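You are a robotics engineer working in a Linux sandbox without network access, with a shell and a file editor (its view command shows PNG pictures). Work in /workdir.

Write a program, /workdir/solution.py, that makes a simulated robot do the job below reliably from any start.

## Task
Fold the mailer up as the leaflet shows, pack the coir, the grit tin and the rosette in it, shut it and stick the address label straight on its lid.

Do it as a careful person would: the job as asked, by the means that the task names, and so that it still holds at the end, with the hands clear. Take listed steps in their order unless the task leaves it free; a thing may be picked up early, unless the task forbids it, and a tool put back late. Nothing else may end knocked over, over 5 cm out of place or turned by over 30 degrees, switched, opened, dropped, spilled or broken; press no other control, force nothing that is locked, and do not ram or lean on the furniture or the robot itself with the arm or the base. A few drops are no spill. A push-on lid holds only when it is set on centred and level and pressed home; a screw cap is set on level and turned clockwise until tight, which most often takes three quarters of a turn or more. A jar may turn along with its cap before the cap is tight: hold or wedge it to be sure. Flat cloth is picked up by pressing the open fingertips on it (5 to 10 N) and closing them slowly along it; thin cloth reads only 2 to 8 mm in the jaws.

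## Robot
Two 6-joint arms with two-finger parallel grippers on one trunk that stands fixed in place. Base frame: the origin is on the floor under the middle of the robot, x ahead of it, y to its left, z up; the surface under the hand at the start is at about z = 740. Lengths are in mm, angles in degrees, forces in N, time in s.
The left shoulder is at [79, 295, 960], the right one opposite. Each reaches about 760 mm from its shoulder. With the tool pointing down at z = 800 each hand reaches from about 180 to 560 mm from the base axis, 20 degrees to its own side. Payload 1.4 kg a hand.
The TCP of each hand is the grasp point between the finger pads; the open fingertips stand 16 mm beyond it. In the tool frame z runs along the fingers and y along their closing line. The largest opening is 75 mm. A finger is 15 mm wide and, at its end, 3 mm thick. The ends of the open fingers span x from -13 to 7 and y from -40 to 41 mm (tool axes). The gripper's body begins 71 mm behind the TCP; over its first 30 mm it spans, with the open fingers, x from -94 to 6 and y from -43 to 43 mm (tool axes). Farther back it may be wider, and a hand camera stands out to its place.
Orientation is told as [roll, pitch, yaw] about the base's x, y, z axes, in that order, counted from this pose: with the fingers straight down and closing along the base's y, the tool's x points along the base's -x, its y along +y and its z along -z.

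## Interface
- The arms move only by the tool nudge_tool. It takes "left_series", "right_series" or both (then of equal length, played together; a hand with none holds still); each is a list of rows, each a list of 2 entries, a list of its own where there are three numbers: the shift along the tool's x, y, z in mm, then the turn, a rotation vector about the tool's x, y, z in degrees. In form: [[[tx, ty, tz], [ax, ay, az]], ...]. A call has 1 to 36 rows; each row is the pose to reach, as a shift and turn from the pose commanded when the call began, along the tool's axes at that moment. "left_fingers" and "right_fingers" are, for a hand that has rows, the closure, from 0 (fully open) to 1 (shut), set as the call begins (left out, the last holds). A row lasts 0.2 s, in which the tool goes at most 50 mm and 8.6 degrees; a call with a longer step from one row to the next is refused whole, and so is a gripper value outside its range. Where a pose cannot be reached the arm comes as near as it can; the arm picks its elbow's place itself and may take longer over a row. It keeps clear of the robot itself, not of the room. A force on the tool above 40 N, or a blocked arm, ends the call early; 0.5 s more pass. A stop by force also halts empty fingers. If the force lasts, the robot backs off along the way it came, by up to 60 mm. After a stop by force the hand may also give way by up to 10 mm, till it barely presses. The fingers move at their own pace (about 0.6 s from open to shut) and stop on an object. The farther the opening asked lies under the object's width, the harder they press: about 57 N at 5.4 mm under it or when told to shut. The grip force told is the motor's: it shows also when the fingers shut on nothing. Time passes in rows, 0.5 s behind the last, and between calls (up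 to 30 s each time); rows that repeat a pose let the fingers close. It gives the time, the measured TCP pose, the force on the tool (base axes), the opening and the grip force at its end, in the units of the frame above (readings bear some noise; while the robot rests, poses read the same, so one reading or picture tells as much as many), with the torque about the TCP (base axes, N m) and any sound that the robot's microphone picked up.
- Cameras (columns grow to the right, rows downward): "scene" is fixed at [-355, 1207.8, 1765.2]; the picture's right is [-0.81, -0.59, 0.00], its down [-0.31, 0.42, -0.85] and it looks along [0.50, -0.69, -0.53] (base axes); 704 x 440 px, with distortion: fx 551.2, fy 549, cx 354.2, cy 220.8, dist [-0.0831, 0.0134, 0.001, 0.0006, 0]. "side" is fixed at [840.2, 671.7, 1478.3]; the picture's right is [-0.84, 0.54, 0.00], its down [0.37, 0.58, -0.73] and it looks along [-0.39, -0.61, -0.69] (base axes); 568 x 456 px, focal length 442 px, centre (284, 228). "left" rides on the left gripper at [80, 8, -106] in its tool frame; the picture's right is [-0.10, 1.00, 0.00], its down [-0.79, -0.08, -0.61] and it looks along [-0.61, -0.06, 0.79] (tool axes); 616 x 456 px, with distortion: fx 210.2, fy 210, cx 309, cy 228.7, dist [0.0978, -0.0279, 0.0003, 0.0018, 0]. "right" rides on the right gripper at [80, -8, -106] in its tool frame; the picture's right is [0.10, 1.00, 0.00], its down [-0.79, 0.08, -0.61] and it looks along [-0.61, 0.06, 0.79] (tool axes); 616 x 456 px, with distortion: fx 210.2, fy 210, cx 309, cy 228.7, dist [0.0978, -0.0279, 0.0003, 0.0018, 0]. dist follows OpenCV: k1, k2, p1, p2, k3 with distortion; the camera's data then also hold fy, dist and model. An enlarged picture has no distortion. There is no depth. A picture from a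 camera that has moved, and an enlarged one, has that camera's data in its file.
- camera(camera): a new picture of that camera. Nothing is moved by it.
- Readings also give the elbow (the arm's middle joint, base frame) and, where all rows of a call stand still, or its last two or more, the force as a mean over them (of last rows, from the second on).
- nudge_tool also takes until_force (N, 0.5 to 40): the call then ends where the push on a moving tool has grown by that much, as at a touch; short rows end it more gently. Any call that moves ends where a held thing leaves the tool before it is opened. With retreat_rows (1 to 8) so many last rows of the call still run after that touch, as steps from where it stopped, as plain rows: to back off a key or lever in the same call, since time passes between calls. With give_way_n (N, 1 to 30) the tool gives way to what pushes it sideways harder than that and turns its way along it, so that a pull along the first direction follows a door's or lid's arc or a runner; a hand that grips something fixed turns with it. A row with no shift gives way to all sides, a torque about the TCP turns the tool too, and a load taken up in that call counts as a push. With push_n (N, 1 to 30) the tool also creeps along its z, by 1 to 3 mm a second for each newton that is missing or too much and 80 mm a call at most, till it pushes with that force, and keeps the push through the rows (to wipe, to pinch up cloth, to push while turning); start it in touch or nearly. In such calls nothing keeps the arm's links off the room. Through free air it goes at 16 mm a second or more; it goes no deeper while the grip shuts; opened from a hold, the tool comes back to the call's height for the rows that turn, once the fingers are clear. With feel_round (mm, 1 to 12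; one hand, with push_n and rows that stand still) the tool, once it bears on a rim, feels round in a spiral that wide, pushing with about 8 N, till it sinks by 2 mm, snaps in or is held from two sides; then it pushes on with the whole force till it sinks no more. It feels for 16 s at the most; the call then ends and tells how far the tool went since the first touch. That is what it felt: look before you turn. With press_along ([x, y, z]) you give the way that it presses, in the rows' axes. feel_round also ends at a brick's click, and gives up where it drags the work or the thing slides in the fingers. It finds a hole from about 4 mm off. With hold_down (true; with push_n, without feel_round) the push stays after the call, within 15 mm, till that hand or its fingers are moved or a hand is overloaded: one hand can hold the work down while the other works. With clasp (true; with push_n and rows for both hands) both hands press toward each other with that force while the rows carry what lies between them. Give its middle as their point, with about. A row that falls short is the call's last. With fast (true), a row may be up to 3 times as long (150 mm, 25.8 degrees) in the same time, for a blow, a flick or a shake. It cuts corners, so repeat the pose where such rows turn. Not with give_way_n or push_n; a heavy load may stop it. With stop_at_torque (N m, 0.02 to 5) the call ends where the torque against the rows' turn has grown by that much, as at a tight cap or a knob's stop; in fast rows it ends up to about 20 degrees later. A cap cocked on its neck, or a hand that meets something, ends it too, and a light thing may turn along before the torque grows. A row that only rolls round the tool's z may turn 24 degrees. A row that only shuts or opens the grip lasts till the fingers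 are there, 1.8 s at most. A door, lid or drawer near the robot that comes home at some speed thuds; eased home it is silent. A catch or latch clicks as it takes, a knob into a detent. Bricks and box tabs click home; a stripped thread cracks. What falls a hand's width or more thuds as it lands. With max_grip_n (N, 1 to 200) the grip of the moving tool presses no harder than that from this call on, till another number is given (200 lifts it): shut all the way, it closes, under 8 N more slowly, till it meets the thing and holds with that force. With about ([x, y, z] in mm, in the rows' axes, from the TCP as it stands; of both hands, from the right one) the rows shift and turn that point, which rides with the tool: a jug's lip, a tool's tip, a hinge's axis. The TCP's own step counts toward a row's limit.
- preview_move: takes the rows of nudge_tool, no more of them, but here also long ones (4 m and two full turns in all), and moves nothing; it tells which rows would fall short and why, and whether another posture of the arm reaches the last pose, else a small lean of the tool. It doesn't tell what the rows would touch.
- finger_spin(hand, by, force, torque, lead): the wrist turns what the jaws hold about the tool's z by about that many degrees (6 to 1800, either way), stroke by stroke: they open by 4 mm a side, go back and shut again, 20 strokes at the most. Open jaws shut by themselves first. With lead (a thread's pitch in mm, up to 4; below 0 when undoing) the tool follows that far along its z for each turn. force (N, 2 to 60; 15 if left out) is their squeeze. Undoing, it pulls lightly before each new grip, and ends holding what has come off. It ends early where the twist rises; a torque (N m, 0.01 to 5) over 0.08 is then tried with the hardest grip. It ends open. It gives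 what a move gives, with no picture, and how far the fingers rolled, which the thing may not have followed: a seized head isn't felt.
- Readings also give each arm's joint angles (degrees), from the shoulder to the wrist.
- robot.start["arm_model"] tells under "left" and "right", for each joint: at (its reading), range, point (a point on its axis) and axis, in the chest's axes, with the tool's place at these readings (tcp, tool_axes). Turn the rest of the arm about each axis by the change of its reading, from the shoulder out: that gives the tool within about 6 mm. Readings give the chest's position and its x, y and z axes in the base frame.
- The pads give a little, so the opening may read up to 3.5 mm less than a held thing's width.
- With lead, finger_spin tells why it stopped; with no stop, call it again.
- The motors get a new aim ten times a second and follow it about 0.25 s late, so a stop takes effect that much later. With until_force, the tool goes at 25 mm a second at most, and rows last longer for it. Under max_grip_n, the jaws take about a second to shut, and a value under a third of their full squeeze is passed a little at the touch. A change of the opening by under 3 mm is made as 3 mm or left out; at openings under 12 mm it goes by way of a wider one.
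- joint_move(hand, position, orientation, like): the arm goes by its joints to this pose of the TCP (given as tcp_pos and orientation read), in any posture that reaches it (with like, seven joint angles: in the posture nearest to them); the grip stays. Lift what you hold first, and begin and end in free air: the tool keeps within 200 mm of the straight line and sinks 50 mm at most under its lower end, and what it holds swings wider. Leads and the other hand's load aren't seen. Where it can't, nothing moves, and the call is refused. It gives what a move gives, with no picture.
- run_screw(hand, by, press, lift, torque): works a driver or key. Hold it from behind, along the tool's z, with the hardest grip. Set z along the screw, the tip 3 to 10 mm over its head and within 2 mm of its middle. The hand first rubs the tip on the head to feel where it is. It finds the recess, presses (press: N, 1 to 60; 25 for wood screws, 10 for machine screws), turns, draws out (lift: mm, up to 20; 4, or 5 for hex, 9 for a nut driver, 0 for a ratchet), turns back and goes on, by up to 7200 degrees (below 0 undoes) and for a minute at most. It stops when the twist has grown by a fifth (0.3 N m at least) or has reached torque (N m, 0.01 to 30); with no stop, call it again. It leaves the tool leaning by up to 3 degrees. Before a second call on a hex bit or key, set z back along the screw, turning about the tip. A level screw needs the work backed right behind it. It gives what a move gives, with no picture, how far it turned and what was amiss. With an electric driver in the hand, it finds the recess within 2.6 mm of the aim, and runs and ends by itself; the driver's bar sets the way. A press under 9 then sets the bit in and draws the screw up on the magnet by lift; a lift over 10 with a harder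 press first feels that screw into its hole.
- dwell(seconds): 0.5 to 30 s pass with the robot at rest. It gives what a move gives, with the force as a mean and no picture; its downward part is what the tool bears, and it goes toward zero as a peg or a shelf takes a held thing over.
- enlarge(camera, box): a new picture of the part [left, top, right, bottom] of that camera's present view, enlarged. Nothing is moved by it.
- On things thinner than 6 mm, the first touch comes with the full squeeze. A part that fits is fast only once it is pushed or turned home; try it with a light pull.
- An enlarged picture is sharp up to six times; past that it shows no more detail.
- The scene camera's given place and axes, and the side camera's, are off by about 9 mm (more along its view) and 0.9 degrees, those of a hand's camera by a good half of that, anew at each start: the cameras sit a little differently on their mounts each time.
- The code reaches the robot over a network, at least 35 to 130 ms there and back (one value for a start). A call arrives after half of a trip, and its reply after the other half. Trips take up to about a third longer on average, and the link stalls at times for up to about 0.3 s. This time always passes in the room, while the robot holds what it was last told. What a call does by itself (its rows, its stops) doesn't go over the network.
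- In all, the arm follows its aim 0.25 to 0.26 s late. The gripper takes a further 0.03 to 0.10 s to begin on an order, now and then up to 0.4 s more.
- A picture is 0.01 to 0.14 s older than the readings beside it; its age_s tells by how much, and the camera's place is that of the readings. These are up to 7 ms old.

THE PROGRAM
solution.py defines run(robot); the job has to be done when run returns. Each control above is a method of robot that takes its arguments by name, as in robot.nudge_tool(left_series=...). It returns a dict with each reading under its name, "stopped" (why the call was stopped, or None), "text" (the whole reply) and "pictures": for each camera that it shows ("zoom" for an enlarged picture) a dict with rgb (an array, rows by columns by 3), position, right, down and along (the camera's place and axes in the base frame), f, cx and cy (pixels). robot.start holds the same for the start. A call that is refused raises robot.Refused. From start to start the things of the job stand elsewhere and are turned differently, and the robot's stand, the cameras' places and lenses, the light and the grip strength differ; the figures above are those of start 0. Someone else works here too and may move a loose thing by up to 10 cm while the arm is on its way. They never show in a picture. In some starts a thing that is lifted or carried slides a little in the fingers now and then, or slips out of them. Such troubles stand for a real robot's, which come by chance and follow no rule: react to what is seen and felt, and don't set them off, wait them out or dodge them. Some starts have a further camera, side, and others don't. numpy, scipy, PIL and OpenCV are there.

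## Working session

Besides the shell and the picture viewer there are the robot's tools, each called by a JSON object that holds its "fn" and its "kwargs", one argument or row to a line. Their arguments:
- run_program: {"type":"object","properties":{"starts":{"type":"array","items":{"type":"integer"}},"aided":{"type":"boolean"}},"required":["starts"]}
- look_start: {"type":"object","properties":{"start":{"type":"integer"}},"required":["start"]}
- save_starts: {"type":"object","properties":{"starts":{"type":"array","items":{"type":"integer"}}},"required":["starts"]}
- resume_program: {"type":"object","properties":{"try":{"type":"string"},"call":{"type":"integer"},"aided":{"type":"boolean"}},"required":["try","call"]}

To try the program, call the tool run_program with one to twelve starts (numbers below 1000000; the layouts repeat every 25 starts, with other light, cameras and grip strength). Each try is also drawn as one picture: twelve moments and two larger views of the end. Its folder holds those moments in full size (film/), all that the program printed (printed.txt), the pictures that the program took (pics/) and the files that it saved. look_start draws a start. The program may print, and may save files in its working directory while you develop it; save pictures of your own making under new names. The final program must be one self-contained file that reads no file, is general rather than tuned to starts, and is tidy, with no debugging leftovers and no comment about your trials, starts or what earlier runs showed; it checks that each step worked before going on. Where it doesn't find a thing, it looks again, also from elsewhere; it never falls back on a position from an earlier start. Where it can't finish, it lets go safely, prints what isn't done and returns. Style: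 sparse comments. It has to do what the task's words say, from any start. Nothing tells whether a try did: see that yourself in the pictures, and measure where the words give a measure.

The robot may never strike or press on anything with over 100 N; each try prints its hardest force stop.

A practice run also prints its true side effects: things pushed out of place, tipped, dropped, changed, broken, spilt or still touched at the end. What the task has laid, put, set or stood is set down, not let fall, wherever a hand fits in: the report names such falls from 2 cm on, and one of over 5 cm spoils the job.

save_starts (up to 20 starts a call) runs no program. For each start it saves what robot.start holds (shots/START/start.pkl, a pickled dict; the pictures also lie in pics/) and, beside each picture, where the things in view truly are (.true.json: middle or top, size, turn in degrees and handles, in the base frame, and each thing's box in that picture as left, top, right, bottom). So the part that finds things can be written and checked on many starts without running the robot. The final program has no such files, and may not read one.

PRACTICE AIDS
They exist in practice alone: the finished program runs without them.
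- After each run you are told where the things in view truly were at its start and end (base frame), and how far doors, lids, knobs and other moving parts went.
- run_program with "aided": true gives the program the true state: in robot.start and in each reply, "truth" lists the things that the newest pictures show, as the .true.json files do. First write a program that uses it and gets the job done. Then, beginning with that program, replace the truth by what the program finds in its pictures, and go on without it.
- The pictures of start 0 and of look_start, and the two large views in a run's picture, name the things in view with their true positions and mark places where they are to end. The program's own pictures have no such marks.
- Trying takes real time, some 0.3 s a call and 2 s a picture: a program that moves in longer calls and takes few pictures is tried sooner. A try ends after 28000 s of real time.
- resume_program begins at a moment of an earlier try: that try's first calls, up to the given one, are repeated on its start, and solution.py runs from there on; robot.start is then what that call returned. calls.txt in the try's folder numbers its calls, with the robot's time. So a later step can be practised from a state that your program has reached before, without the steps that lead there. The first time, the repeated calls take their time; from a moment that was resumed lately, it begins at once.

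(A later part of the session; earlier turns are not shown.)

```bash
cd /workdir; cat steps.py; cat model.py; cat lib0.py; cat vis.py; cat solution.py
```

```text
from core import *
def drag(B,M,T,pts=(10,135,0)):
    at=lambda F,h,z: (F(h,vec(*pts)+UP*z)[0]+(F.R@R0-R0)@TIP,R0)
    B.go({h:[at(M,h,70),at(M,h,14)] for h in SG},{h:0 for h in SG},rest=1)
    for h in SG: B.feel(h)
    goal={h:B.pose(h)[0]+at(T,h,0)[0]-at(M,h,0)[0] for h in SG}
    for i in range(4):
        d={h:(goal[h]-B.pose(h)[0])*[1,1,0] for h in SG}; far=max(np.linalg.norm(v) for v in d.values())
        if far<4: break
        n=int(far/12)+1
        B.shift({h:[d[h]*min(1,i/n) for i in range(1,n+2)] for h in SG},push_n=6); B.st(T,'drag',L,at=TIP)
    B.sync(L,R); B.shift({h:[UP*z for z in (4,15,40,70,70)] for h in SG}); B.sync(L,R); B.st(T,'up',L,at=TIP)
def hinge(a,b,th,r,rw=0,e=0):
    "a point of the lid assembly and its axes, with the back wall at th degrees"
    rh=vec(cd(th),0,sd(th)); n=vec(-sd(th),0,cd(th)); w=vec(0,cd(e),0)+n*sd(e)
    return vec(a,b,1.5)+r*rh+rw*w,rh,n,w
def wing_pose(M,wall,lid,e,inc=0,rw=56,d=(0,0,0),r=69):
    p,rh,n,w=hinge(64+69*cd(wall),93,lid,r,rw,e)
    return M(L,p+UP*69*sd(wall)+d,w*cd(inc)+rh*sd(inc),-rh,vec(-3,0,-2))
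def pinch_wing(B,M,e=35):
    s=lambda t: B.st(M,t,L,'left lid wing','lid','back wall')
    G=lambda *a,**k: wing_pose(M,*a,**k)
    B.go({L:[G(0,0,e,d=(0,34,70)),G(0,0,e,d=(0,32,3))]},{L:46},rest=1); B.settle({L:G(0,0,e,d=(0,32,0))}); s('set')
    B.go({L:G(0,0,e)},step=8,rest=1); s('in')
    B.go({L:G(0,0,e)},{L:0},rest=4); s('shut')
def carry(B,M,ahead=80):
    s=lambda t: B.st(M,t,L,'left lid wing','lid','back wall','left back ear')
    G=lambda th,e,inc=0,**k: wing_pose(M,th,th,e,inc,**k)
    H=lambda z: M(R,(-35,35,z),lean(-20,10),(0,1,0))
    B.go({R:[H(90),H(14)]},{R:0},rest=1); B.hold(R,22); s('held')
    B.go({L:[G(*v) for v in [(12,33),(25,30),(45,26,3),(70,20,10),(90,15,22),(70,16,20),(46,18,16)]]},step=12,rest=1); s('rest')
    B.unhold(R,30*UP); s('free')
    M=Frame(*(M.o+M.R@(ahead,0,0))[:2],M.yaw)
    B.go({L:G(46,18,16),R:H(40)},step=15); s('moved')
    B.go({R:H(14)},rest=1); B.hold(R,22); s('held')
    B.go({L:[G(*v) for v in [(70,16,22),(90,10,30),(104,0,32)]]+[G(106,0,32,d=(0,0,-10))]},step=12,rest=1); s(106)
    B.unhold(R,M.R@(-12,-10,25)); s('free')
    P=lambda a,b,z: M(R,(a,b,z),lean(-3,5),heading(0))
    B.go({R:[M(R,(-55,120,60),lean(-20,10),heading(0)),M(R,(-45,210,130),lean(-14,8),heading(0))]}); s('away')
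    B.go({L:[G(125,-5,32,d=(0,0,-10)),G(144,-10,32,d=(0,0,-10))],R:P(40,220,130)},step=16,rest=1); s(142)
    return M
def flatten(B,M0):
    M=B.truth(); s=lambda t: B.st(M0,t,L,'left lid wing','lid','back wall','left back ear'); r=lambda t: B.st(M,t,R,'back wall','lid','right back ear',at=TIP)
    G=lambda wall,lid,e=-10,f=0,dz=0: lead(L,wing_pose(M,wall,lid,e,32,r=66,d=(0,0,dz)),f*M.R@(sd(lid),0,-cd(lid)))
    P=lambda a,b,z,ta=7: M(R,(a,b,z),lean(ta,5),heading(0))
    B.go({R:[P(22,50,110,0),P(22,50,56)]},rest=1); s('on'); r('on')
    for th,f in ((142,3),(156,7),(167,6),(173,6),(178,5)):
        B.go({L:G(min(th,160),138,dz=-4),R:lead(R,P(64+57*cd(th),50,2+60*sd(th)),M.R@(-f,0,-2*f),TIP)},step=5,rest=1); r(th)
    B.go({L:[G(158,120,-3,3),G(158,102,4,4)]},step=8,rest=1); s('bent'); r('bent')
    B.zoom('scene',M.o+(40,0,60),130,'s1')
    B.go({L:[G(155,130,-6),G(140,132,-8,0,-5)],R:[B.cmd[R],P(20,50,60)]},step=12); s('eased')
    B.go({R:[P(40,70,110,0),P(90,230,130,0)]}); s('off')
    B.go({L:[G(120,100,2,0,-4),G(94,70,12,0,-3)]},step=12,rest=1); s('up')
    p,T=B.cmd[L]; B.go({L:(p,T)},{L:36},rest=2); B.go({L:(p-T[:,2]*45,T)},step=15,rest=1); s('off')
    B.zoom('scene',M.o+(40,0,60),130,'s2')
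def wing_pry(B,M):
    s=lambda t: B.st(M,t,L,'left lid wing','lid',at=TIP)
    pry(B,M,L,(206,154),(0,-1,0),(-1,0,0),side=.28,angle=36,s=s)
def pry(B,M,h,edge,d,cam,side=0,angle=40,s=lambda t:0,wait=0,force=24,grip=9,w=75):
    "one fingertip pins the card at a crease, the other squeezes the flap's edge, and the hand rolls the flap up"
    d=vec(*d); up=unit(UP-d*.1+vec(*cam)*side)
    W=lambda z: M(h,vec(*edge,z)-d*8,up,cam,TIP,pad=-d*w/2)
    B.go({h:[W(100),W(12)]},{h:w},rest=1)
    d=M.axes(h)@d; ax=np.cross(UP,d); k=np.sign(B.cmd[h][1][:,1]@d); outer,inner=TIP-(0,w/2*k,0),TIP+(0,w/2*k,0)
    B.feel(h); s('down'); p0=B.pose(h)[0]
    B.shift({h:[d*min(24,5*i) for i in range(1,8)]},push_n=3,along=-UP); s('slid')
    B.shift({h:[-d*(18-(B.pose(h)[0]-p0)@d)]*2},push_n=3,along=-UP); s('eased')
    B.shift({h:[0*UP]*5},push_n=force,along=-UP); s('pressed')
    for i in range(12):
        share=.5-np.array(B.last[h+'_moment'])@ax/(w/1000*B.F(h)[2]); print(' %.2f'%share,end='')
        if share>.6: break
        B.turn(h,ax,1.2,outer,push_n=force,along=-UP,rest=1)
    B.shift({h:[0*UP]*6},{h:0},push_n=force,along=-UP,max_grip_n=grip); s('shut')
    if B.width(h)<62: raise SystemExit('missed')
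    B.turn(h,ax,angle,inner,step=3,push_n=force,along=-UP); s('roll')
    if wait: B.note(B.r.dwell(seconds=wait)); s('wait')
    B.shift({h:[0*UP]*2},{h:75},max_grip_n=200); s('open')
    B.sync(h); B.shift({h:[(UP-d*.4)*z for z in (4,8,12,25,40)]}); B.sync(h); s('off')
def front_pose(M,th,r,f,ta,tb=12,az=35,b=42):
    n=vec(sd(th),0,cd(th))
    return lead(L,M(L,vec(-64-r*cd(th),b,1.5+r*sd(th))-n*3,lean(ta,tb),heading(az),EDGE),M.R@n*f)
def front_push(B,M):
    s=lambda t: B.st(M,t,L,'front wall','back wall','left front ear')
    W=lambda a,z,fa=0,fz=0,tb=15: lead(L,M(L,(a,40,z),lean(-18,tb),heading(0),EDGE,pad=(-15,0,0)),M.R@(fa,0,fz))
    H=lambda a,z: M(R,(a,25,z),lean(-3,14),heading(0))
    B.go({L:[W(-125,100),W(-144,60),W(-144,8)],R:[H(-30,130),H(5,80),H(19,14)]},{L:30,R:0},rest=1); B.settle({L:W(-144,3)}); s('near')
    B.hold(R,26); B.st(M,'held',R,'back wall',at=TIP)
    B.go({L:W(-130,2,5)},step=6,rest=1); s('under')
    B.go({L:[W(*v) for v in [(-126,15,6,3),(-117,27,6,3,18),(-97,35,6,3,24),(-76,44,6.5,2,30)]]},step=6,rest=1); s('up')
    B.go({L:[W(-105,50,0,0,24),W(-112,80),W(-138,75)]},step=15); s('out')
    P=lambda *a,**k: front_pose(M,*a,**k)
    B.go({L:[P(25,85,0,-24,az=0),P(28,72,0,-24,az=0)]},{L:0},rest=1); s('behind')
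    for w in [[(40,58,2,-25,12,5),(65,52,5,-30,12,15),(90,50,6,-36,12,25)],[(120,51,6,-38)],[(140,52,10,-38)],[(150,53,20,-36)],[(158,53,25,-34)],[(164,53,25,-34)]]:
        B.go({L:[P(*v) for v in w]},step=6,rest=1); s(w[-1][0])
    B.zoom('scene',M.o+(0,0,40),130,'s1')
    B.go({L:[P(150,53,8,-36),P(130,53,0,-38),P(90,55,0,-36,12,25),P(60,80,0,-30,12,10),P(70,140,0,-20,12,0)]},step=15,rest=1); s('off')
    B.unhold(R,M.R@(-15,0,100)); s('free')
    B.zoom('scene',M.o+(0,0,40),130,'s2')
def heading(c): return vec(sd(c),cd(c),0)
def ear_pose(M,h,e,eps,r,wall=78,z=32,off=4,c=205,ta=-6,tb=12,F=0):
    "e is -1 for a front ear and 1 for a back ear"
    n=vec(-e*cd(eps),-sd(eps),0); p=vec(e*(64+z/np.tan(np.radians(wall))-r*sd(eps)),100+r*cd(eps),z)-n*off
    return lead(h,M(h,p,lean(ta,tb),heading(c),vec(4,0,16)),M.axes(h)@n*F)
def hold_pose(M,h,z): return M(h,(10,10,z),lean(-8,30),heading(-20))
def ears(B,M,h,which=((-1,'front'),(1,'back'))):
    o=OTHER[h]
    B.go({h:M(h,(-90,165,130),lean(-6,8),heading(205)),o:[hold_pose(M,o,130),hold_pose(M,o,14)]},{h:0,o:0},rest=1); B.hold(o,26)
    for e,n in which:
        s=lambda t: B.st(M,t,h,'%s %s ear'%(h,n),n+' wall',at=vec(4,0,16))
        c=198 if e<0 else 190
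        P=lambda eps,r,off=4,F=2,z=36: ear_pose(M,h,e,eps,r,78,z,off,c,-6-max(0,e)*eps/13,8+eps/10,F)
        B.go({h:[P(0,52,22,0,100),P(0,50,22,0)] if e<0 else [P(20,80,-20,0,85),P(0,82,42,0,85),P(0,80,42,0),P(0,52,42,0),P(0,50,10,0)]},rest=1)
        B.go({h:[P(*v) for v in [(20,48),(45,46),(70,45),(90,44),(120,44),(150,44)]]},step=8,rest=1); s('in')
        B.go({h:[P(110,44,4,0),P(70,48,8,0),P(55,55,12,0),P(55,55,12,0,90)]},step=15,rest=1); s('off')
    B.zoom('scene',M.o+(0,0,40),130,'s'+h)
    B.unhold(o,110*UP)
def mid_hold(M,h,z): return M(h,(-25,35,z),lean(-10,12))
def side_pose(M,h,b,z,tb,w=0,F=(0,0),k=-1,ta=-15,a=-12):
    "k is -1 for the inner finger and 1 for the outer one"
    up=unit(vec(0,sd(tb),cd(tb))+(np.tan(np.radians(ta)),0,0))
    return lead(h,M(h,(a,b,z),up,at=TIP,pad=vec(0,k*cd(tb),-k*sd(tb))*(w/2+1e-3)),M.axes(h)@vec(0,*F),TIP)
def watch(B,M,h,side=None):
    side=side or h
    def s(t,h=h):
        B.st(M,t,h,side+' outer wall',side+' wall top',side+' inner wall',side+' front ear',side+' back ear','front wall','back wall',at=TIP)
        e=[e for e in extra(B.last) if 'stop' not in e]
        if e: print('    ',e)
    return s
def hold_ears(B,M,h):
    s=watch(B,M,h); S=lambda b,z,a=8: side_pose(M,h,b,z,0,ta=-34,a=a)
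    B.go({h:[S(170,100,-10),S(106,90,-5),S(106,40,6),S(106,14)]},{h:46},rest=1); B.settle({h:S(106,10)}); s('over')
    B.go({h:S(100,10)},{h:20},rest=1); B.shift({h:[0*UP]*2},{h:0}); s('shut')
def side_wall(B,M,h,tilt=7):
    s=watch(B,M,h); S=lambda *a,**k: side_pose(M,h,*a,ta=-29,**k)
    o=OTHER[h]; ax=M.R@(SG[h],0,0); flat=B.cmd[o]
    B.turn(o,ax,tilt,TIP); s('tilted')
    B.go({h:[S(200,150,20),S(272,90,30),S(275,22,30)]},{h:0},rest=1); s('near')
    B.go({h:[S(230,22,32),S(228,34,32,0,(-3,1))]},step=8,rest=1); s('under')
    B.go({h:[S(*v) for v in [(218,48,32,0,(-3,1)),(200,66,35,0,(-2,1))]],o:flat},step=8,turn=2,rest=1); s('up'); need(B,h+' outer wall',4)
    B.shift({h:[0*UP]*2},{h:75}); s('open')
    B.go({h:[S(*v) for v in [(140,103,38,75,(-2,0)),(104,113,42,75,(-3,0)),(72,102,45,75,(-3,-2))]]},step=8,rest=1); s('over')
    B.go({h:S(54,72,45,75,(0,-4))},step=8,rest=1); s('down')
    for w,tb in [(60,36),(45,27),(30,16),(18,6),(0,0)]:
        B.go({h:S(105,24,tb,max(w,10),(-4,0),1)},{h:w},rest=2,max_grip_n=30); s(w)
def need(B,name,least):
    if 'mailer '+name in B.fresh and B.th['mailer '+name]['now']<least: raise SystemExit('FAILED '+name)
def side_pry(B,M,h):
    s=lambda t: B.st(M,t,h,h+' outer wall',h+' wall top',h+' inner wall',at=TIP)
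    pry(B,M,h,(-32,250),(0,-1,0),(-1,0,0),side=.1,angle=38,s=s)
def front_pry(B,M):
    s=lambda t: B.st(M,t,L,'front wall',at=TIP)
    pry(B,M,L,(-133.5,22),(1,0,0),(0,1,0),side=.12,angle=34,s=s)
def park(B,*hs):
    B.go({h:[(B.cmd[h][0]*[1,1,0]+UP*max(900,B.cmd[h][0][2]),B.cmd[h][1]),(vec(300,SG[h]*300,930),R0)] for h in hs},step=40,turn=8)

def wall_grip(M,h,th,r=46,inc=0,b=58,d=(0,0,0)):
    w=vec(-cd(th),0,sd(th)); return M(h,vec(-64,b,1.5)+r*w+d,w*cd(inc)+vec(0,sd(inc),0),heading(0))
def front_grip(B,M,h,e=47,w=60,inc=22,b=50):
    s=lambda t: B.st(M,t,h,'front wall','back wall',at=TIP)
    W=lambda a,z: M(h,(a,b,z),vec(-cd(e)*cd(inc),sd(inc),sd(e)*cd(inc)),heading(0),pad=vec(-sd(e),0,-cd(e))*w/2)
    B.go({h:[wall_grip(M,h,70,160,inc,b),W(-154,60),W(-154,30)]},{h:w}); B.go({h:W(-154,18)},step=6,rest=1); s('over')
    B.feel(h,5); s('down'); d=M.R@(1,0,0); ax=M.R@(0,1,0)
    B.level(h); B.shift({h:[2*UP]*2+[d*min(32,6*i)+2*UP for i in range(1,8)]}); s('slid')
    B.shift({h:[UP*z for z in (2,4,6,6,6)]},{h:0}); s('shut')
    if B.width(h)<1: raise SystemExit('missed')
    B.turn(h,ax,90-e,TIP+(0,0,62),step=4,push_n=3,along=-UP); s('up')
    B.turn(h,ax,42-90,TIP+(0,0,62),step=5,push_n=3,along=-UP); s('back'); B.level(h)
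    B.shift({h:[0*UP]*2},{h:24}); s('open')
    B.shift({h:[M.R@(cd(42),0,-sd(42))*r for r in (6,12,18,18)]}); s('deeper')
    B.shift({h:[0*UP]*3},{h:0}); s('shut')
    B.turn(h,ax,80-42,TIP+(0,0,48),step=4,push_n=3,along=-UP); s('up'); B.level(h)
def tow(B,h,M,T,force=3):
    "slides the box, held by a wall, from M to T"
    p,A=B.cmd[h]; Q=T.R@M.R.T
    B.go({h:(T.o+Q@(p-M.o),Q@A)},step=15,turn=4,rest=1,push_n=force,along=-UP); B.level(h); B.st(T,'towed',h,'front wall','back wall',at=TIP)
def back_ear(B,M,h,start=-35,wall=84):
    s=lambda t: B.st(M,t,h,h+' back ear','back wall','front wall',at=vec(4,0,16))
    def P(eps,r=45,off=4,F=2,z=36):
        c,ta,tb=[np.interp(eps,[-55,0,30,60,90,120,150],v) for v in ([240,240,228,212,202,200,200],[5,-10,-20,-27,-28,-31,-35],[34,34,32,30,22,20,20])]
        return ear_pose(M,h,1,eps,r,wall,z,off,c,ta,tb,F)
    B.go({h:[P(0,110,0,0,120),P(start,92,26,0,50),P(start,90,26,0),P(start,40,24,0)]},{h:0},rest=1); s('behind')
    for w in [[(start,36),(0,34)],[(30,34),(60,35)],[(90,36),(120,38)],[(140,40),(160,42)]]:
        B.go({h:[P(*v) for v in w]},step=8,rest=1); s(w[-1][0])
    B.go({h:[P(120,44,4,0),P(85,48,8,0),P(70,55,14,0),P(70,55,14,0,90)]},step=15,rest=1); s('off')
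def front_ear(B,M,h,wall=80):
    s=lambda t: B.st(M,t,h,h+' front ear','front wall','back wall',at=vec(4,0,16))
    P=lambda eps,r=45,off=4,F=2,z=36: ear_pose(M,h,-1,eps,r,wall,z,off,208,-6+max(0,eps)/25,8+max(0,eps)/12,F)
    B.go({h:[P(0,52,24,0,100),P(0,50,24,0)]},{h:0},rest=1); s('behind')
    for w in [[(20,42),(45,42),(70,42)],[(90,42),(120,42)],[(140,44),(165,44)]]:
        B.go({h:[P(*v) for v in w]},step=8,rest=1); s(w[-1][0])
    B.go({h:[P(120,44,4,0),P(85,48,8,0),P(70,55,14,0),P(70,55,14,0,90)]},step=15,rest=1); s('off')
def roll(B,M,h):
    s=lambda t: (B.st(M,t,h,h+' outer wall',h+' wall top',h+' inner wall',h+' front ear',h+' back ear','front wall','back wall',at=TIP),print('    ',extra(B.last)) if extra(B.last) else 0)
    S=lambda *a,**k: side_pose(M,h,*a,**k)
    for v in [(125,96,38,0,(-3,0)),(100,92,40,0,(-5,0)),(88,88,40,0,(-7,-3)),(81,78,40,0,(-5,-7)),(80,68,40,0,(-2,-9)),(81,60,40,0,(0,-9))]:
        B.go({h:S(*v)},step=5,rest=1); s(v[:2])
    B.go({h:S(81,60,40,60,(0,-9))},{h:60},rest=1); s('open')
    for w,tb,z in [(50,32,22),(36,20,26),(22,8,26),(0,0,24)]:
        B.go({h:S(106,z,tb,max(w,10),(0,0),1)},{h:w},rest=2); s(w)
    B.shift({h:[0*UP]*3},{h:30}); s('open')
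def stand_back(B,M,h):
    s=lambda t: B.st(M,t,h,'back wall','lid',h+' lid wing',h+' back ear','front wall',at=TIP)
    P=lambda a,b=130,z=138: M(h,(a,b,z),slant(40,0),(0,0,-1))
    B.go({h:[P(40,200,140),P(122,195),P(122)]},{h:0},rest=1); s('behind')
    B.go({h:P(48)},step=10,rest=1); s('pushed')
    B.go({h:[P(85),P(85,200)]},step=15,rest=1); s('off')
from core import *
from scipy.spatial import ConvexHull
# flat outlines (a,b) for the left half; name: parent, hinge point, hinge axis, polygon
def sym(P): return P+[(a,-b) for a,b in P[::-1]]
PARTS={
 'base':(None,None,None,sym([(-64,103),(64,103)])),
 'front':('base',(-64,0),(0,1,0),sym([(-133.5,100),(-64,100)])),
 'back':('base',(64,0),(0,-1,0),sym([(64,100),(133,100)])),
 'lid':('back',(133,0),(0,-1,0),sym([(133,93),(258,93)])),
 'tuck':('lid',(258,0),(0,-1,0),sym([(258,87),(300,87),(312,83),(318,75),(320,64)]))}
for s,k in ((1,'L'),(-1,'R')):
    m=lambda P:[(a,s*b) for a,b in P]
    PARTS.update({
    'fe'+k:('front',(0,s*100),(s,0,0),m([(-67,100),(-67,157),(-71,161),(-116,161),(-128.5,136),(-131,100)])),
    'be'+k:('back',(0,s*100),(s,0,0),m([(67,100),(67,157),(71,161),(116,161),(128.5,136),(131,100)])),
    'wing'+k:('lid',(0,s*93),(s,0,0),m([(136,93),(136,100),(143,118),(160,137),(188,154),(230,154),(251,93)])),
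    'outer'+k:('base',(0,s*103),(s,0,0),m([(-67,103),(67,103),(67,172),(-67,172)])),
    'top'+k:('outer'+k,(0,s*172),(s,0,0),m([(-63,172),(63,172),(63,179),(-63,179)])),
    'inner'+k:('top'+k,(0,s*179),(s,0,0),m([(-62,179),(62,179),(58.5,247),(-58.5,247)]))})
def place(name,A):
    par,p,ax,_=PARTS[name]
    if par is None: return np.eye(3),vec(0,0,1.5)
    Rp,tp=place(par,A); Rk=rv(vec(*ax)*A.get(name,A.get(name[:-1],0))); p=vec(*p,0)
    return Rp@Rk,tp+Rp@(p-Rk@p)
_g={}
def grid(name):
    if name not in _g:
        P=np.array(PARTS[name][3],np.float32); lo,hi=P.min(0),P.max(0)
        G=[(a,b) for a in np.arange(lo[0],hi[0],4) for b in np.arange(lo[1],hi[1],4) if cv2.pointPolygonTest(P,(float(a),float(b)),False)>0]
        for u,v in zip(P,np.roll(P,1,0)): G+=list(np.linspace(u,v,int(np.linalg.norm(u-v)/2)+2))
        _g[name]=np.c_[np.array(G),np.zeros(len(G))]
    return _g[name]
def cloud(name,A): Rk,t=place(name,A); return grid(name)@Rk.T+t
def box(x,y,z): return np.array([(a,b,c) for a in x for b in y for c in z],float)
def pieces(w):
    y=w/2; out={}
    for s,k in ((1,'+'),(-1,'-')):
        a=[(7,0,16),(7,2.5,16),(-5,0,16),(-5,2.5,16),(7,0,-10),(7,7.5,-10),(-26,0,-10),(-26,7.5,-10)]
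        b=[(7,0,-10),(7,7.5,-10),(-26,0,-10),(-26,7.5,-10),(7,0,-52),(7,24,-52),(-52,16,-33),(-52,0,-33),(-72,0,-52),(-72,24,-52)]
        out['tip'+k]=(np.array(a,float)+(0,y,0))*(1,s,1); out['fin'+k]=(np.array(b,float)+(0,y,0))*(1,s,1)
        out['root'+k]=(box((-98,7),(0,24),(-62,-52))+(0,y,0))*(1,s,1)
    out['body']=box((-97,5),(-42,42),(-87,-62)); out['cam']=box((70,100),(-23,23),(-125,-95)); out['stalk']=box((-14,85),(-8,8),(-150,-120))
    out['neck']=box((-74,-14),(-30,30),(-200,-87)); out['motor']=box((-110,-14),(-30,30),(-200,-140))
    return out
_h={}
def clear(pose,w,A,M,names=None,lim=12):
    if w not in _h: _h[w]={k:ConvexHull(P).equations for k,P in pieces(w).items()}
    p,T=pose; res=[]
    for n in names or PARTS:
        X=(cloud(n,A)@M.R.T+M.o-p)@T
        d={k:(X@E[:,:3].T+E[:,3]).max(1).min()-1.5 for k,E in _h[w].items()}
        res+=[(v,n,k) for k,v in d.items() if v<lim]
    return sorted(res)
def report(tag,h,pose,w,A,M,lim=12):
    q,m=ik(h,*pose); X=np.concatenate(list(pieces(w).values()))@pose[1].T+pose[0]; Y=(X-M.o)@M.axes(h)
    low=X[X[:,2]<850]; l75=Y[Y[:,2]<80]
    seen=set(); c=['ARM/%s %.0f'%(n,v) for v,n in wrist(h,pose,A,M) if v<lim+8][:1]
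    for v,n,k in clear(pose,w,A,M,lim=lim):
        if (n,k[:3]) not in seen: seen.add((n,k[:3])); c.append('%s/%s %.0f'%(n,k,v))
    print(tag,'m%.0f'%m,q.round().astype(int),'z%.0f x%.0f b%.0f'%(Y[:,2].min(),low[:,0].min() if len(low) else 999,l75[:,1].max() if len(l75) else 0),' '.join(c))
_s={}
def skin(w):
    if w not in _s:
        out={}
        for k,P in pieces(w).items():
            H=ConvexHull(P); G=[]
            for a,b,c in P[H.simplices]:
                n=int(max(np.linalg.norm(b-a),np.linalg.norm(c-a))/9)+1
                G+=[a+(b-a)*i/n+(c-a)*j/n for i in range(n+1) for j in range(n+1-i)]
            out[k]=np.unique(np.round(G),axis=0)
        _s[w]=(np.concatenate(list(out.values())),np.concatenate([[k]*len(v) for k,v in out.items()]))
    return _s[w]
def gap(pa,wa,pb,wb):
    from scipy.spatial import cKDTree
    (A,na),(Bq,nb)=skin(wa),skin(wb)
    d,j=cKDTree(Bq@pb[1].T+pb[0]).query(A@pa[1].T+pa[0]); i=d.argmin()
    return round(d[i]),str(na[i]),str(nb[j[i]])
def balls(h,pose):
    v=[28,-48,-26,54,-4,52,42,-89,44]
    q,m=ik(h,*pose); P,A,T=fk(h,q); x4=A[4]*SG[h]; z4=unit(P[3]-P[4]); p=pose[0]; S=[]
    def cap(a,b,rad,n): S.extend(np.r_[a+(b-a)*t,rad] for t in np.linspace(0,1,n))
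    cap(P[2],P[3],v[0],10); cap(P[3],P[3]+x4*v[1]-z4*v[2],v[3],3); cap(P[4]+x4*v[4],P[4]+x4*v[5],v[6],4); cap(p+T@(-44,0,-166),p+T@(-44,0,v[7]),v[8],4)
    return np.array(S)
def arms(pl,pr):
    A,Bq=balls(L,pl),balls(R,pr)
    return round((np.linalg.norm(A[:,None,:3]-Bq[:,:3],axis=-1)-A[:,3:]-Bq[:,3]).min())
def wrist(h,pose,A,M,names=('lid','tuck','wingL','wingR')):
    S=balls(h,pose)[:17]; out=[]
    for n in names:
        X=cloud(n,A)@M.R.T+M.o
        out.append(((np.linalg.norm(X[:,None]-S[:,:3],axis=-1)-S[:,3]+6).min(),n))
    return sorted(out)
import numpy as np, json, pickle, os, sys
from PIL import Image
from scipy.spatial.transform import Rotation as Rot
R0=np.diag([-1.,1,-1])
def ori2R(o): return Rot.from_euler('xyz',o,degrees=True).as_matrix()@R0
def R2ori(R): return Rot.from_matrix(R@R0).as_euler('xyz',degrees=True)
def rv(v): return Rot.from_rotvec(np.radians(v)).as_matrix()
def logR(R): return np.degrees(Rot.from_matrix(R).as_rotvec())
np.set_printoptions(precision=1,suppress=True,linewidth=150)
from vis import proj
SG={'left':1,'right':-1}
LIM=np.array([[-148,173],[-88,118],[2,175],[-88,88],[2,178],[-118,118.]])
def unit(v):
    v=np.asarray(v,float); return v/np.linalg.norm(v)
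def fk(h,q):
    s=SG[h]
    P=np.array([[60,300*s,919],[80,300*s,960],[80,300*s,1224],[325,300*s,1284],[325,300*s,1210],[325,300*s,1174.7],[281,300*s,1043.7]],float)
    A=np.array([[0,0,-s],[0,1,0],[0,1,0],[0,1,0],[s,0,0],[0,0,s]],float); T=R0.copy()
    dq=np.array(q,float)-[0,0,90,90,90,0]
    for i in range(6):
        R=rv(A[i]*dq[i]); P[i+1:]=P[i]+(P[i+1:]-P[i])@R.T; A[i+1:]=A[i+1:]@R.T; T=R@T
    return P,A,T
def ik(h,p,R):
    s=SG[h]; W=np.asarray(p,float)+R@[-44,0,-166.3]-[60,300*s,960]
    az=np.arctan2(W[1],W[0]); Rz=rv([0,0,np.degrees(az)]); W=Rz.T@W; T=Rz.T@R
    z=T[:,2]; pitch=np.arctan2(-z[0],-z[2]); side=np.arcsin(np.clip(z[1],-1,1))
    X=W[0]-20+74*np.sin(pitch); Z=W[2]+74*np.cos(pitch)
    L1,L2=264,np.hypot(245,60); D=np.hypot(X,Z)
    c=(D*D-L1*L1-L2*L2)/(2*L1*L2); e=np.arccos(np.clip(c,-1,1))
    q2=np.arctan2(X,Z)-np.arctan2(L2*np.sin(e),L1+L2*np.cos(e)); q3=e+np.arctan2(60,245)
    M=(rv([0,np.degrees(pitch),0])@rv([np.degrees(side),0,0])).T@T@R0
    q=np.degrees([-s*az,q2,q3,np.pi+pitch-q2-q3,np.pi/2+s*side,s*np.arctan2(M[1,0],M[0,0])])
    m=min((q-LIM[:,0]).min(),(LIM[:,1]-q).min(),(L1+L2-D)*.5)
    return q,m
def toolR(z,x):
    z=unit(z); x=unit(x-z*np.dot(x,z)); return np.stack([x,np.cross(z,x),z],1)
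class Bot:
    def __init__(s,robot):
        s.r=robot; s.last=robot.start; s.cmd={}; s.th={}; s.note(robot.start)
        for h in SG: s.sync(h)
    def note(s,r):
        if 'left_tcp_pos' in r: s.last=r
        for t in r.get('truth',[]): s.th[t['name']]=t
        return r
    def pose(s,h): return np.array(s.last[h+'_tcp_pos']),ori2R(s.last[h+'_orientation'])
    def F(s,h): return np.array(s.last.get(h+'_mean force',s.last[h+'_wrist_force']))
    def sync(s,h): s.cmd[h]=s.pose(h)
    def go(s,step=25,turn=6,hold=0,grip={},**kw):
        ways={h:kw.pop(h) for h in SG if h in kw}
        ways={h:[s.cmd[h]]+[(np.array(p,float),R) for p,R in (w if isinstance(w,list) else [w])] for h,w in ways.items()}
        rows={h:[] for h in ways}
        for k in range(1,max(len(w) for w in ways.values())):
            seg={h:(w[min(k-1,len(w)-1)],w[min(k,len(w)-1)]) for h,w in ways.items()}
            n=max(int(np.ceil(max(np.linalg.norm(b[0]-a[0])/step,np.linalg.norm(logR(a[1].T@b[1]))/turn,1e-3))) for a,b in seg.values())
            for h,(a,b) in seg.items():
                d=logR(a[1].T@b[1])
                rows[h]+=[(a[0]+(b[0]-a[0])*i/n,a[1]@rv(d*i/n)) for i in range(1,n+1)]
        for h in rows: rows[h]+=[rows[h][-1]]*hold
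        N=len(next(iter(rows.values())))
        for i in range(0,N,36):
            a=dict(kw)
            for h in rows:
                p0,Rc=s.cmd[h]
                a[h+'_series']=[[(Rc.T@(p-p0)).round(3).tolist(),logR(Rc.T@R).round(3).tolist()] for p,R in rows[h][i:i+36]]
                if h in grip: a[h+'_fingers']=float(grip[h])
            r=s.note(s.r.nudge_tool(**a))
            for h in rows: s.cmd[h]=rows[h][i:i+36][-1]
            for h in rows:
                if h+' hand out of reach' in r['text']: print('  SHORT',extra(r)); s.sync(h)
            if r['stopped']:
                print('  STOP',r['stopped'])
                for h in rows: s.sync(h)
                break
        return r
    def show(s,tag,*hs):
        for h in hs or SG:
            p,R=s.pose(h)
            print(f"{tag} t={s.last['time_s']} {h} p={p} err={p-s.cmd[h][0]} rot={logR(R@s.cmd[h][1].T)} F={s.F(h)} w={s.last[h+'_grip_width']}")
    def angles(s,*keys):
        print('   ',' | '.join(f"{n[7:]} {t['now']:.0f}" for n,t in s.th.items() if 'now' in t and (any(k in n for k in keys) if keys else abs(t['now'])>1.5)),'| M',s.th['mailer']['centre'],s.th['mailer']['yaw'],s.th['mailer']['tilt'])
    def zoom(s,cam,X,w,name):
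        c=proj(s.r.start['pictures'][cam] if cam in s.r.start.get('pictures',{}) else s.pic(cam),X)
        H,W=(440,704) if cam=='scene' else (456,568)
        h=w*H/W; x=np.clip(c[0],w,W-w); y=np.clip(c[1],h,H-h)
        r=s.note(s.r.enlarge(camera=cam,box=[int(x-w),int(y-h),int(x+w),int(y+h)]))
        p=r['pictures']['zoom']; Image.fromarray(p['rgb']).save(name+'.png'); return p
    def pic(s,cam,name=None):
        p=s.note(s.r.camera(camera=cam))['pictures'][cam]
        if name: Image.fromarray(p['rgb']).save(name+'.png')
        return p
TIP=np.array([1,0,16.])
class Frame:
    def __init__(s,B):
        m=B.th['mailer']; s.o=np.array([m['centre'][0],m['centre'][1],740.]); s.R=rv([0,0,m['yaw']+90])
    def __call__(s,tip,z=(0,0,-1),x=(-1,0,0),at=TIP):
        R=s.R@toolR(z,np.array(x,float)); return s.o+s.R@np.array(tip,float)-R@at,R
    def tip(s,B,h,at=TIP):
        p,R=B.pose(h); return s.R.T@(p+R@at-s.o)
def sd(a): return np.sin(np.radians(a))
def cd(a): return np.cos(np.radians(a))
def tolog():
    sys.stdout=open('log.txt','w',buffering=1)
def extra(r):
    return [l for l in r['text'].split('\n') if not l.startswith(('left_','right_','chest','time_s','left joints','right joints'))]
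CAM={'left':dict(position=[80,8,-106],right=unit([-.1,1,0]),down=unit([-.79,-.08,-.61]),along=unit([-.61,-.06,.79]),f=210.2,cx=309,cy=228.7,dist=[.0978,-.0279,.0003,.0018,0]),
     'right':dict(position=[80,-8,-106],right=unit([.1,1,0]),down=unit([-.79,.08,-.61]),along=unit([-.61,.06,.79]),f=210.2,cx=309,cy=228.7,dist=[.0978,-.0279,.0003,.0018,0])}
def hzoom(B,h,at,w,name):
    c=proj(CAM[h],at); hh=w*456/616
    r=B.note(B.r.enlarge(camera=h,box=[int(c[0]-w),int(c[1]-hh),int(c[0]+w),int(c[1]+hh)]))
    p=r['pictures']['zoom']; Image.fromarray(p['rgb']).save(name+'.png'); return p
def touch(B,h,force=6,depth=25,d=(0,0,-1)):
    p,R=B.cmd[h]; o=sys.stdout; sys.stdout=open(os.devnull,'w')
    r=B.go(**{h:(p+np.array(d)*depth,R)},step=3,until_force=force); sys.stdout=o
    if not r['stopped']: print('  no touch')
    return r
def shift(B,h,d,**k):
    p,R=B.cmd[h]; return B.go(**{h:(p+np.array(d),R)},**k)
def press(B,h,force=18):
    touch(B,h,8)
    for i in range(4):
        f=B.F(h)[2]
        if f>force-2: break
        shift(B,h,(0,0,-min(4,(force-f)/3)),hold=1)
def lean(ta=0,tb=0):
    "tool z for a hand leaning ta deg away from the robot and tb deg to the left"
    return -unit([np.tan(np.radians(ta)),np.tan(np.radians(tb)),1])
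def ang(B,*names): return [B.th['mailer '+n]['now'] if 'mailer '+n in B.th else None for n in names]
def mpose(B,M):
    m=B.th['mailer']; return np.r_[M.R.T@(np.array(m['centre'])-M.o),m['yaw']+90-np.degrees(np.arctan2(M.R[1,0],M.R[0,0])),m['tilt']]
def pin(B,h,force=20,d=(0,0,-1),rows=8):
    R=B.cmd[h][1]
    r=B.note(B.r.nudge_tool(**{h+'_series':[[[0,0,0],[0,0,0]]]*rows},push_n=force,press_along=(R.T@unit(d)).round(4).tolist(),hold_down=True))
    B.sync(h); return r
def rel(B,h,ds,along=None,**kw):
    "rows as base-frame shifts from the present command"
    p,R=B.cmd[h]
    if along is not None: kw['press_along']=(R.T@unit(along)).round(4).tolist()
    r=B.note(B.r.nudge_tool(**{h+'_series':[[(R.T@np.array(d,float)).round(3).tolist(),[0,0,0]] for d in ds]},**kw))
    B.cmd[h]=(p+ds[-1],R)
    if r['stopped']: print('  STOP',r['stopped']); B.sync(h)
    return r
KP=np.array([280,400,400,25,15,10.])
def give(B,h,F,at=TIP):
    "command shift that makes the point at of the tool push with F"
    q=np.array(B.last[h+'_joint angles'])[[0,1,3,4,5,6]]; P,A,T=fk(h,q)
    J=np.cross(A,(P[6]+T@at-P[:6])/1000).T
    return 1000*J@((J.T@np.array(F,float))/KP)
def hold(B,h,force=15,d=(0,0,-1),side=(0,0,0)):
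    rel(B,h,[(0,0,0)]*7,d,push_n=4)
    g=give(B,h,unit(d)*(force-4)+side); n=int(np.linalg.norm(g)/8)+1
    rel(B,h,[g*min(1,i/n) for i in range(1,n+2)]); B.held=getattr(B,'held',{}); B.held[h]=g
def unhold(B,h,up=40):
    g=getattr(B,'held',{}).get(h,np.zeros(3)); rel(B,h,[-g/2,-g]+[-g+(0,0,up*i/3) for i in (1,2,3,3)]); B.sync(h)
def settle(B,h,pose,n=2,**k):
    for i in range(n):
        p,R=B.pose(h); e=pose[0]-p
        if np.linalg.norm(e)<1: break
        rel(B,h,[e,e],**k)
    B.cmd[h]=(np.array(pose[0]),B.cmd[h][1])
import numpy as np, cv2, pickle
from PIL import Image
def proj(p,X):
    X=np.asarray(X,float); d=X-np.asarray(p['position'])
    x=d@np.asarray(p['right']); y=d@np.asarray(p['down']); z=d@np.asarray(p['along'])
    x=x/z; y=y/z
    if 'dist' in p:
        k1,k2,p1,p2,k3=p['dist']; r2=x*x+y*y; g=1+k1*r2+k2*r2*r2+k3*r2**3
        x,y=x*g+2*p1*x*y+p2*(r2+2*x*x), y*g+p1*(r2+2*y*y)+2*p2*x*y
    return np.stack([p['f']*x+p['cx'],p.get('fy',p['f'])*y+p['cy']],-1)
def rect(p,c,yaw,z,ur,vr,s):
    u=np.arange(ur[0],ur[1],1/s); v=np.arange(vr[1],vr[0],-1/s)
    U,V=np.meshgrid(u,v); a=np.radians(yaw)
    X=np.stack([c[0]+U*np.cos(a)-V*np.sin(a),c[1]+U*np.sin(a)+V*np.cos(a),U*0+z],-1)
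    m=proj(p,X).astype(np.float32)
    return cv2.remap(p['rgb'],m[...,0],m[...,1],cv2.INTER_CUBIC)
import sys,pickle; sys.path.insert(0,'/workdir')
from steps import *
def run(robot):
    tolog(); B=Bot(robot); M=B.truth(); W=Frame(*M.o[:2],0); rng=np.random.default_rng(int(M.o[0])); data=[]
    park(B,L,R)
    for h in SG:
        n=0; q0=ik(h,*B.cmd[h])[0]
        while n<26:
            c=rng.choice([0,-45,-90,-90,-130,-160]); ta=rng.uniform(-38,25); tb=rng.uniform(-5,45)
            P=W(h,(rng.uniform(-100,150),rng.uniform(-20,170),rng.uniform(60,150)),lean(ta,tb),heading(c))
            q,m=ik(h,*P); cam=P[0]+P[1]@(80,0,-106); al=P[1]@(-.61,0,.79); root=P[0]+P[1]@(-98,0,-62)
            if m<12 or al[2]>-.5 or min(cam[2],root[2])<865 or abs(q[5]-q0[5])>100: continue
            hit=M.local(L,cam+al*(740-cam[2])/al[2])
            if abs(hit[0]-50)>130 or abs(hit[1])>130: continue
            B.go({h:P},{h:0},step=35,turn=8,rest=1); q0=q
            r=B.r.camera(camera=h); n+=1
            data.append(dict(h=h,pic=r['pictures'][h],q=B.last[h+'_joint angles'],pose=B.pose(h),cmd=B.cmd[h],F=B.F(h)))
        B.go({h:(vec(300,SG[h]*300,930),R0)},{h:75},step=35,turn=8,rest=1)
        data.append(dict(h=h,pic=B.r.camera(camera=h)['pictures'][h],q=B.last[h+'_joint angles'],pose=B.pose(h),cmd=B.cmd[h],F=B.F(h)))
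    pickle.dump(dict(data=data,truth=B.th,arm=robot.start['arm_model'],start=robot.start),open('data.pkl','wb'))
```

```bash
cd /workdir; cat cat.py; cat lg; ls runs | tail -8; cat > t1.py <<'E'
import pickle, numpy as np
from PIL import Image
ims=[]
for s in (15,3,8):
    D=pickle.load(open(f'runs/102_start{s}/data.pkl','rb'))
    ims+= [D['data'][i]['pic']['rgb'] for i in (2,30,26)]
    print({k:(v if k!='rgb' else 0) for k,v in D['data'][2]['pic'].items()})
Image.fromarray(np.vstack([np.hstack(ims[i:i+3]) for i in (0,3,6)])).save('v/a.png')
E
python3 t1.py
```

```text
import sys,glob
from PIL import Image
d=sorted(glob.glob('/workdir/runs/*'))[-1] if not sys.argv[1].isdigit() else glob.glob('/workdir/runs/%s_*'%sys.argv[1])[0]
names=[a for a in sys.argv[1:] if not a.isdigit()]
fs=[f for n in names for f in sorted(glob.glob(d+'/'+n+'.png'))]
ims=[Image.open(f) for f in fs]; n=len(ims); c=1 if n==1 else 2 if n<=4 else 3 if n<=9 else 4
w=min(704,1600//c); h=int(w*max(i.size[1]/i.size[0] for i in ims))
W=Image.new('RGB',(w*c,h*((n+c-1)//c)))
for j,i in enumerate(ims): W.paste(i.resize((w,int(w*i.size[1]/i.size[0])),Image.LANCZOS),((j%c)*w,(j//c)*h))
W.save('/workdir/v/a.png'); print(d,[f.split('/')[-1] for f in fs])
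#!/bin/bash
d=$(ls -d /workdir/runs/* | tail -1); [ -n "$1" ] && d=$(ls -d /workdir/runs/$1_*)
cat $d/log.txt | cut -c1-260; grep -A12 Traceback $d/printed.txt | tail -8; tail -1 $d/calls.txt
097_start15
098_start15
099_start15
100_start15
101_start15
102_start15
102_start3
102_start8
{'position': array([394.2, -54.6, 930.7]), 'right': array([-0.897 ,  0.4382, -0.0586]), 'down': array([0.302 , 0.704 , 0.6429]), 'along': array([ 0.3229,  0.5589, -0.7638]), 'f': 210.2, 'cx': 309.0, 'cy': 228.7, 'fy': 210.0, 'dist': array([ 0.0978, -0.0279,  0.0003,  0.0018,  0.    ]), 'model': 'radial', 'age_s': 0.024, 'rgb': 0}
{'position': array([227.2, 266.5, 938. ]), 'right': array([ 0.7542,  0.6122, -0.2377]), 'down': array([ 0.5049, -0.3091,  0.8059]), 'along': array([ 0.4198, -0.7279, -0.5423]), 'f': 210.2, 'cx': 309.0, 'cy': 228.7, 'fy': 210.0, 'dist': array([ 0.0978, -0.0279,  0.0003,  0.0018,  0.    ]), 'model': 'radial', 'age_s': 0.021, 'rgb': 0}
{'position': array([234.1, 249.3, 895.5]), 'right': array([ 0.0835,  0.897 , -0.4341]), 'down': array([0.6775, 0.2683, 0.6848]), 'along': array([ 0.7308, -0.3512, -0.5853]), 'f': 210.2, 'cx': 309.0, 'cy': 228.7, 'fy': 210.0, 'dist': array([ 0.0978, -0.0279,  0.0003,  0.0018,  0.    ]), 'model': 'radial', 'age_s': 0.107, 'rgb': 0}
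```

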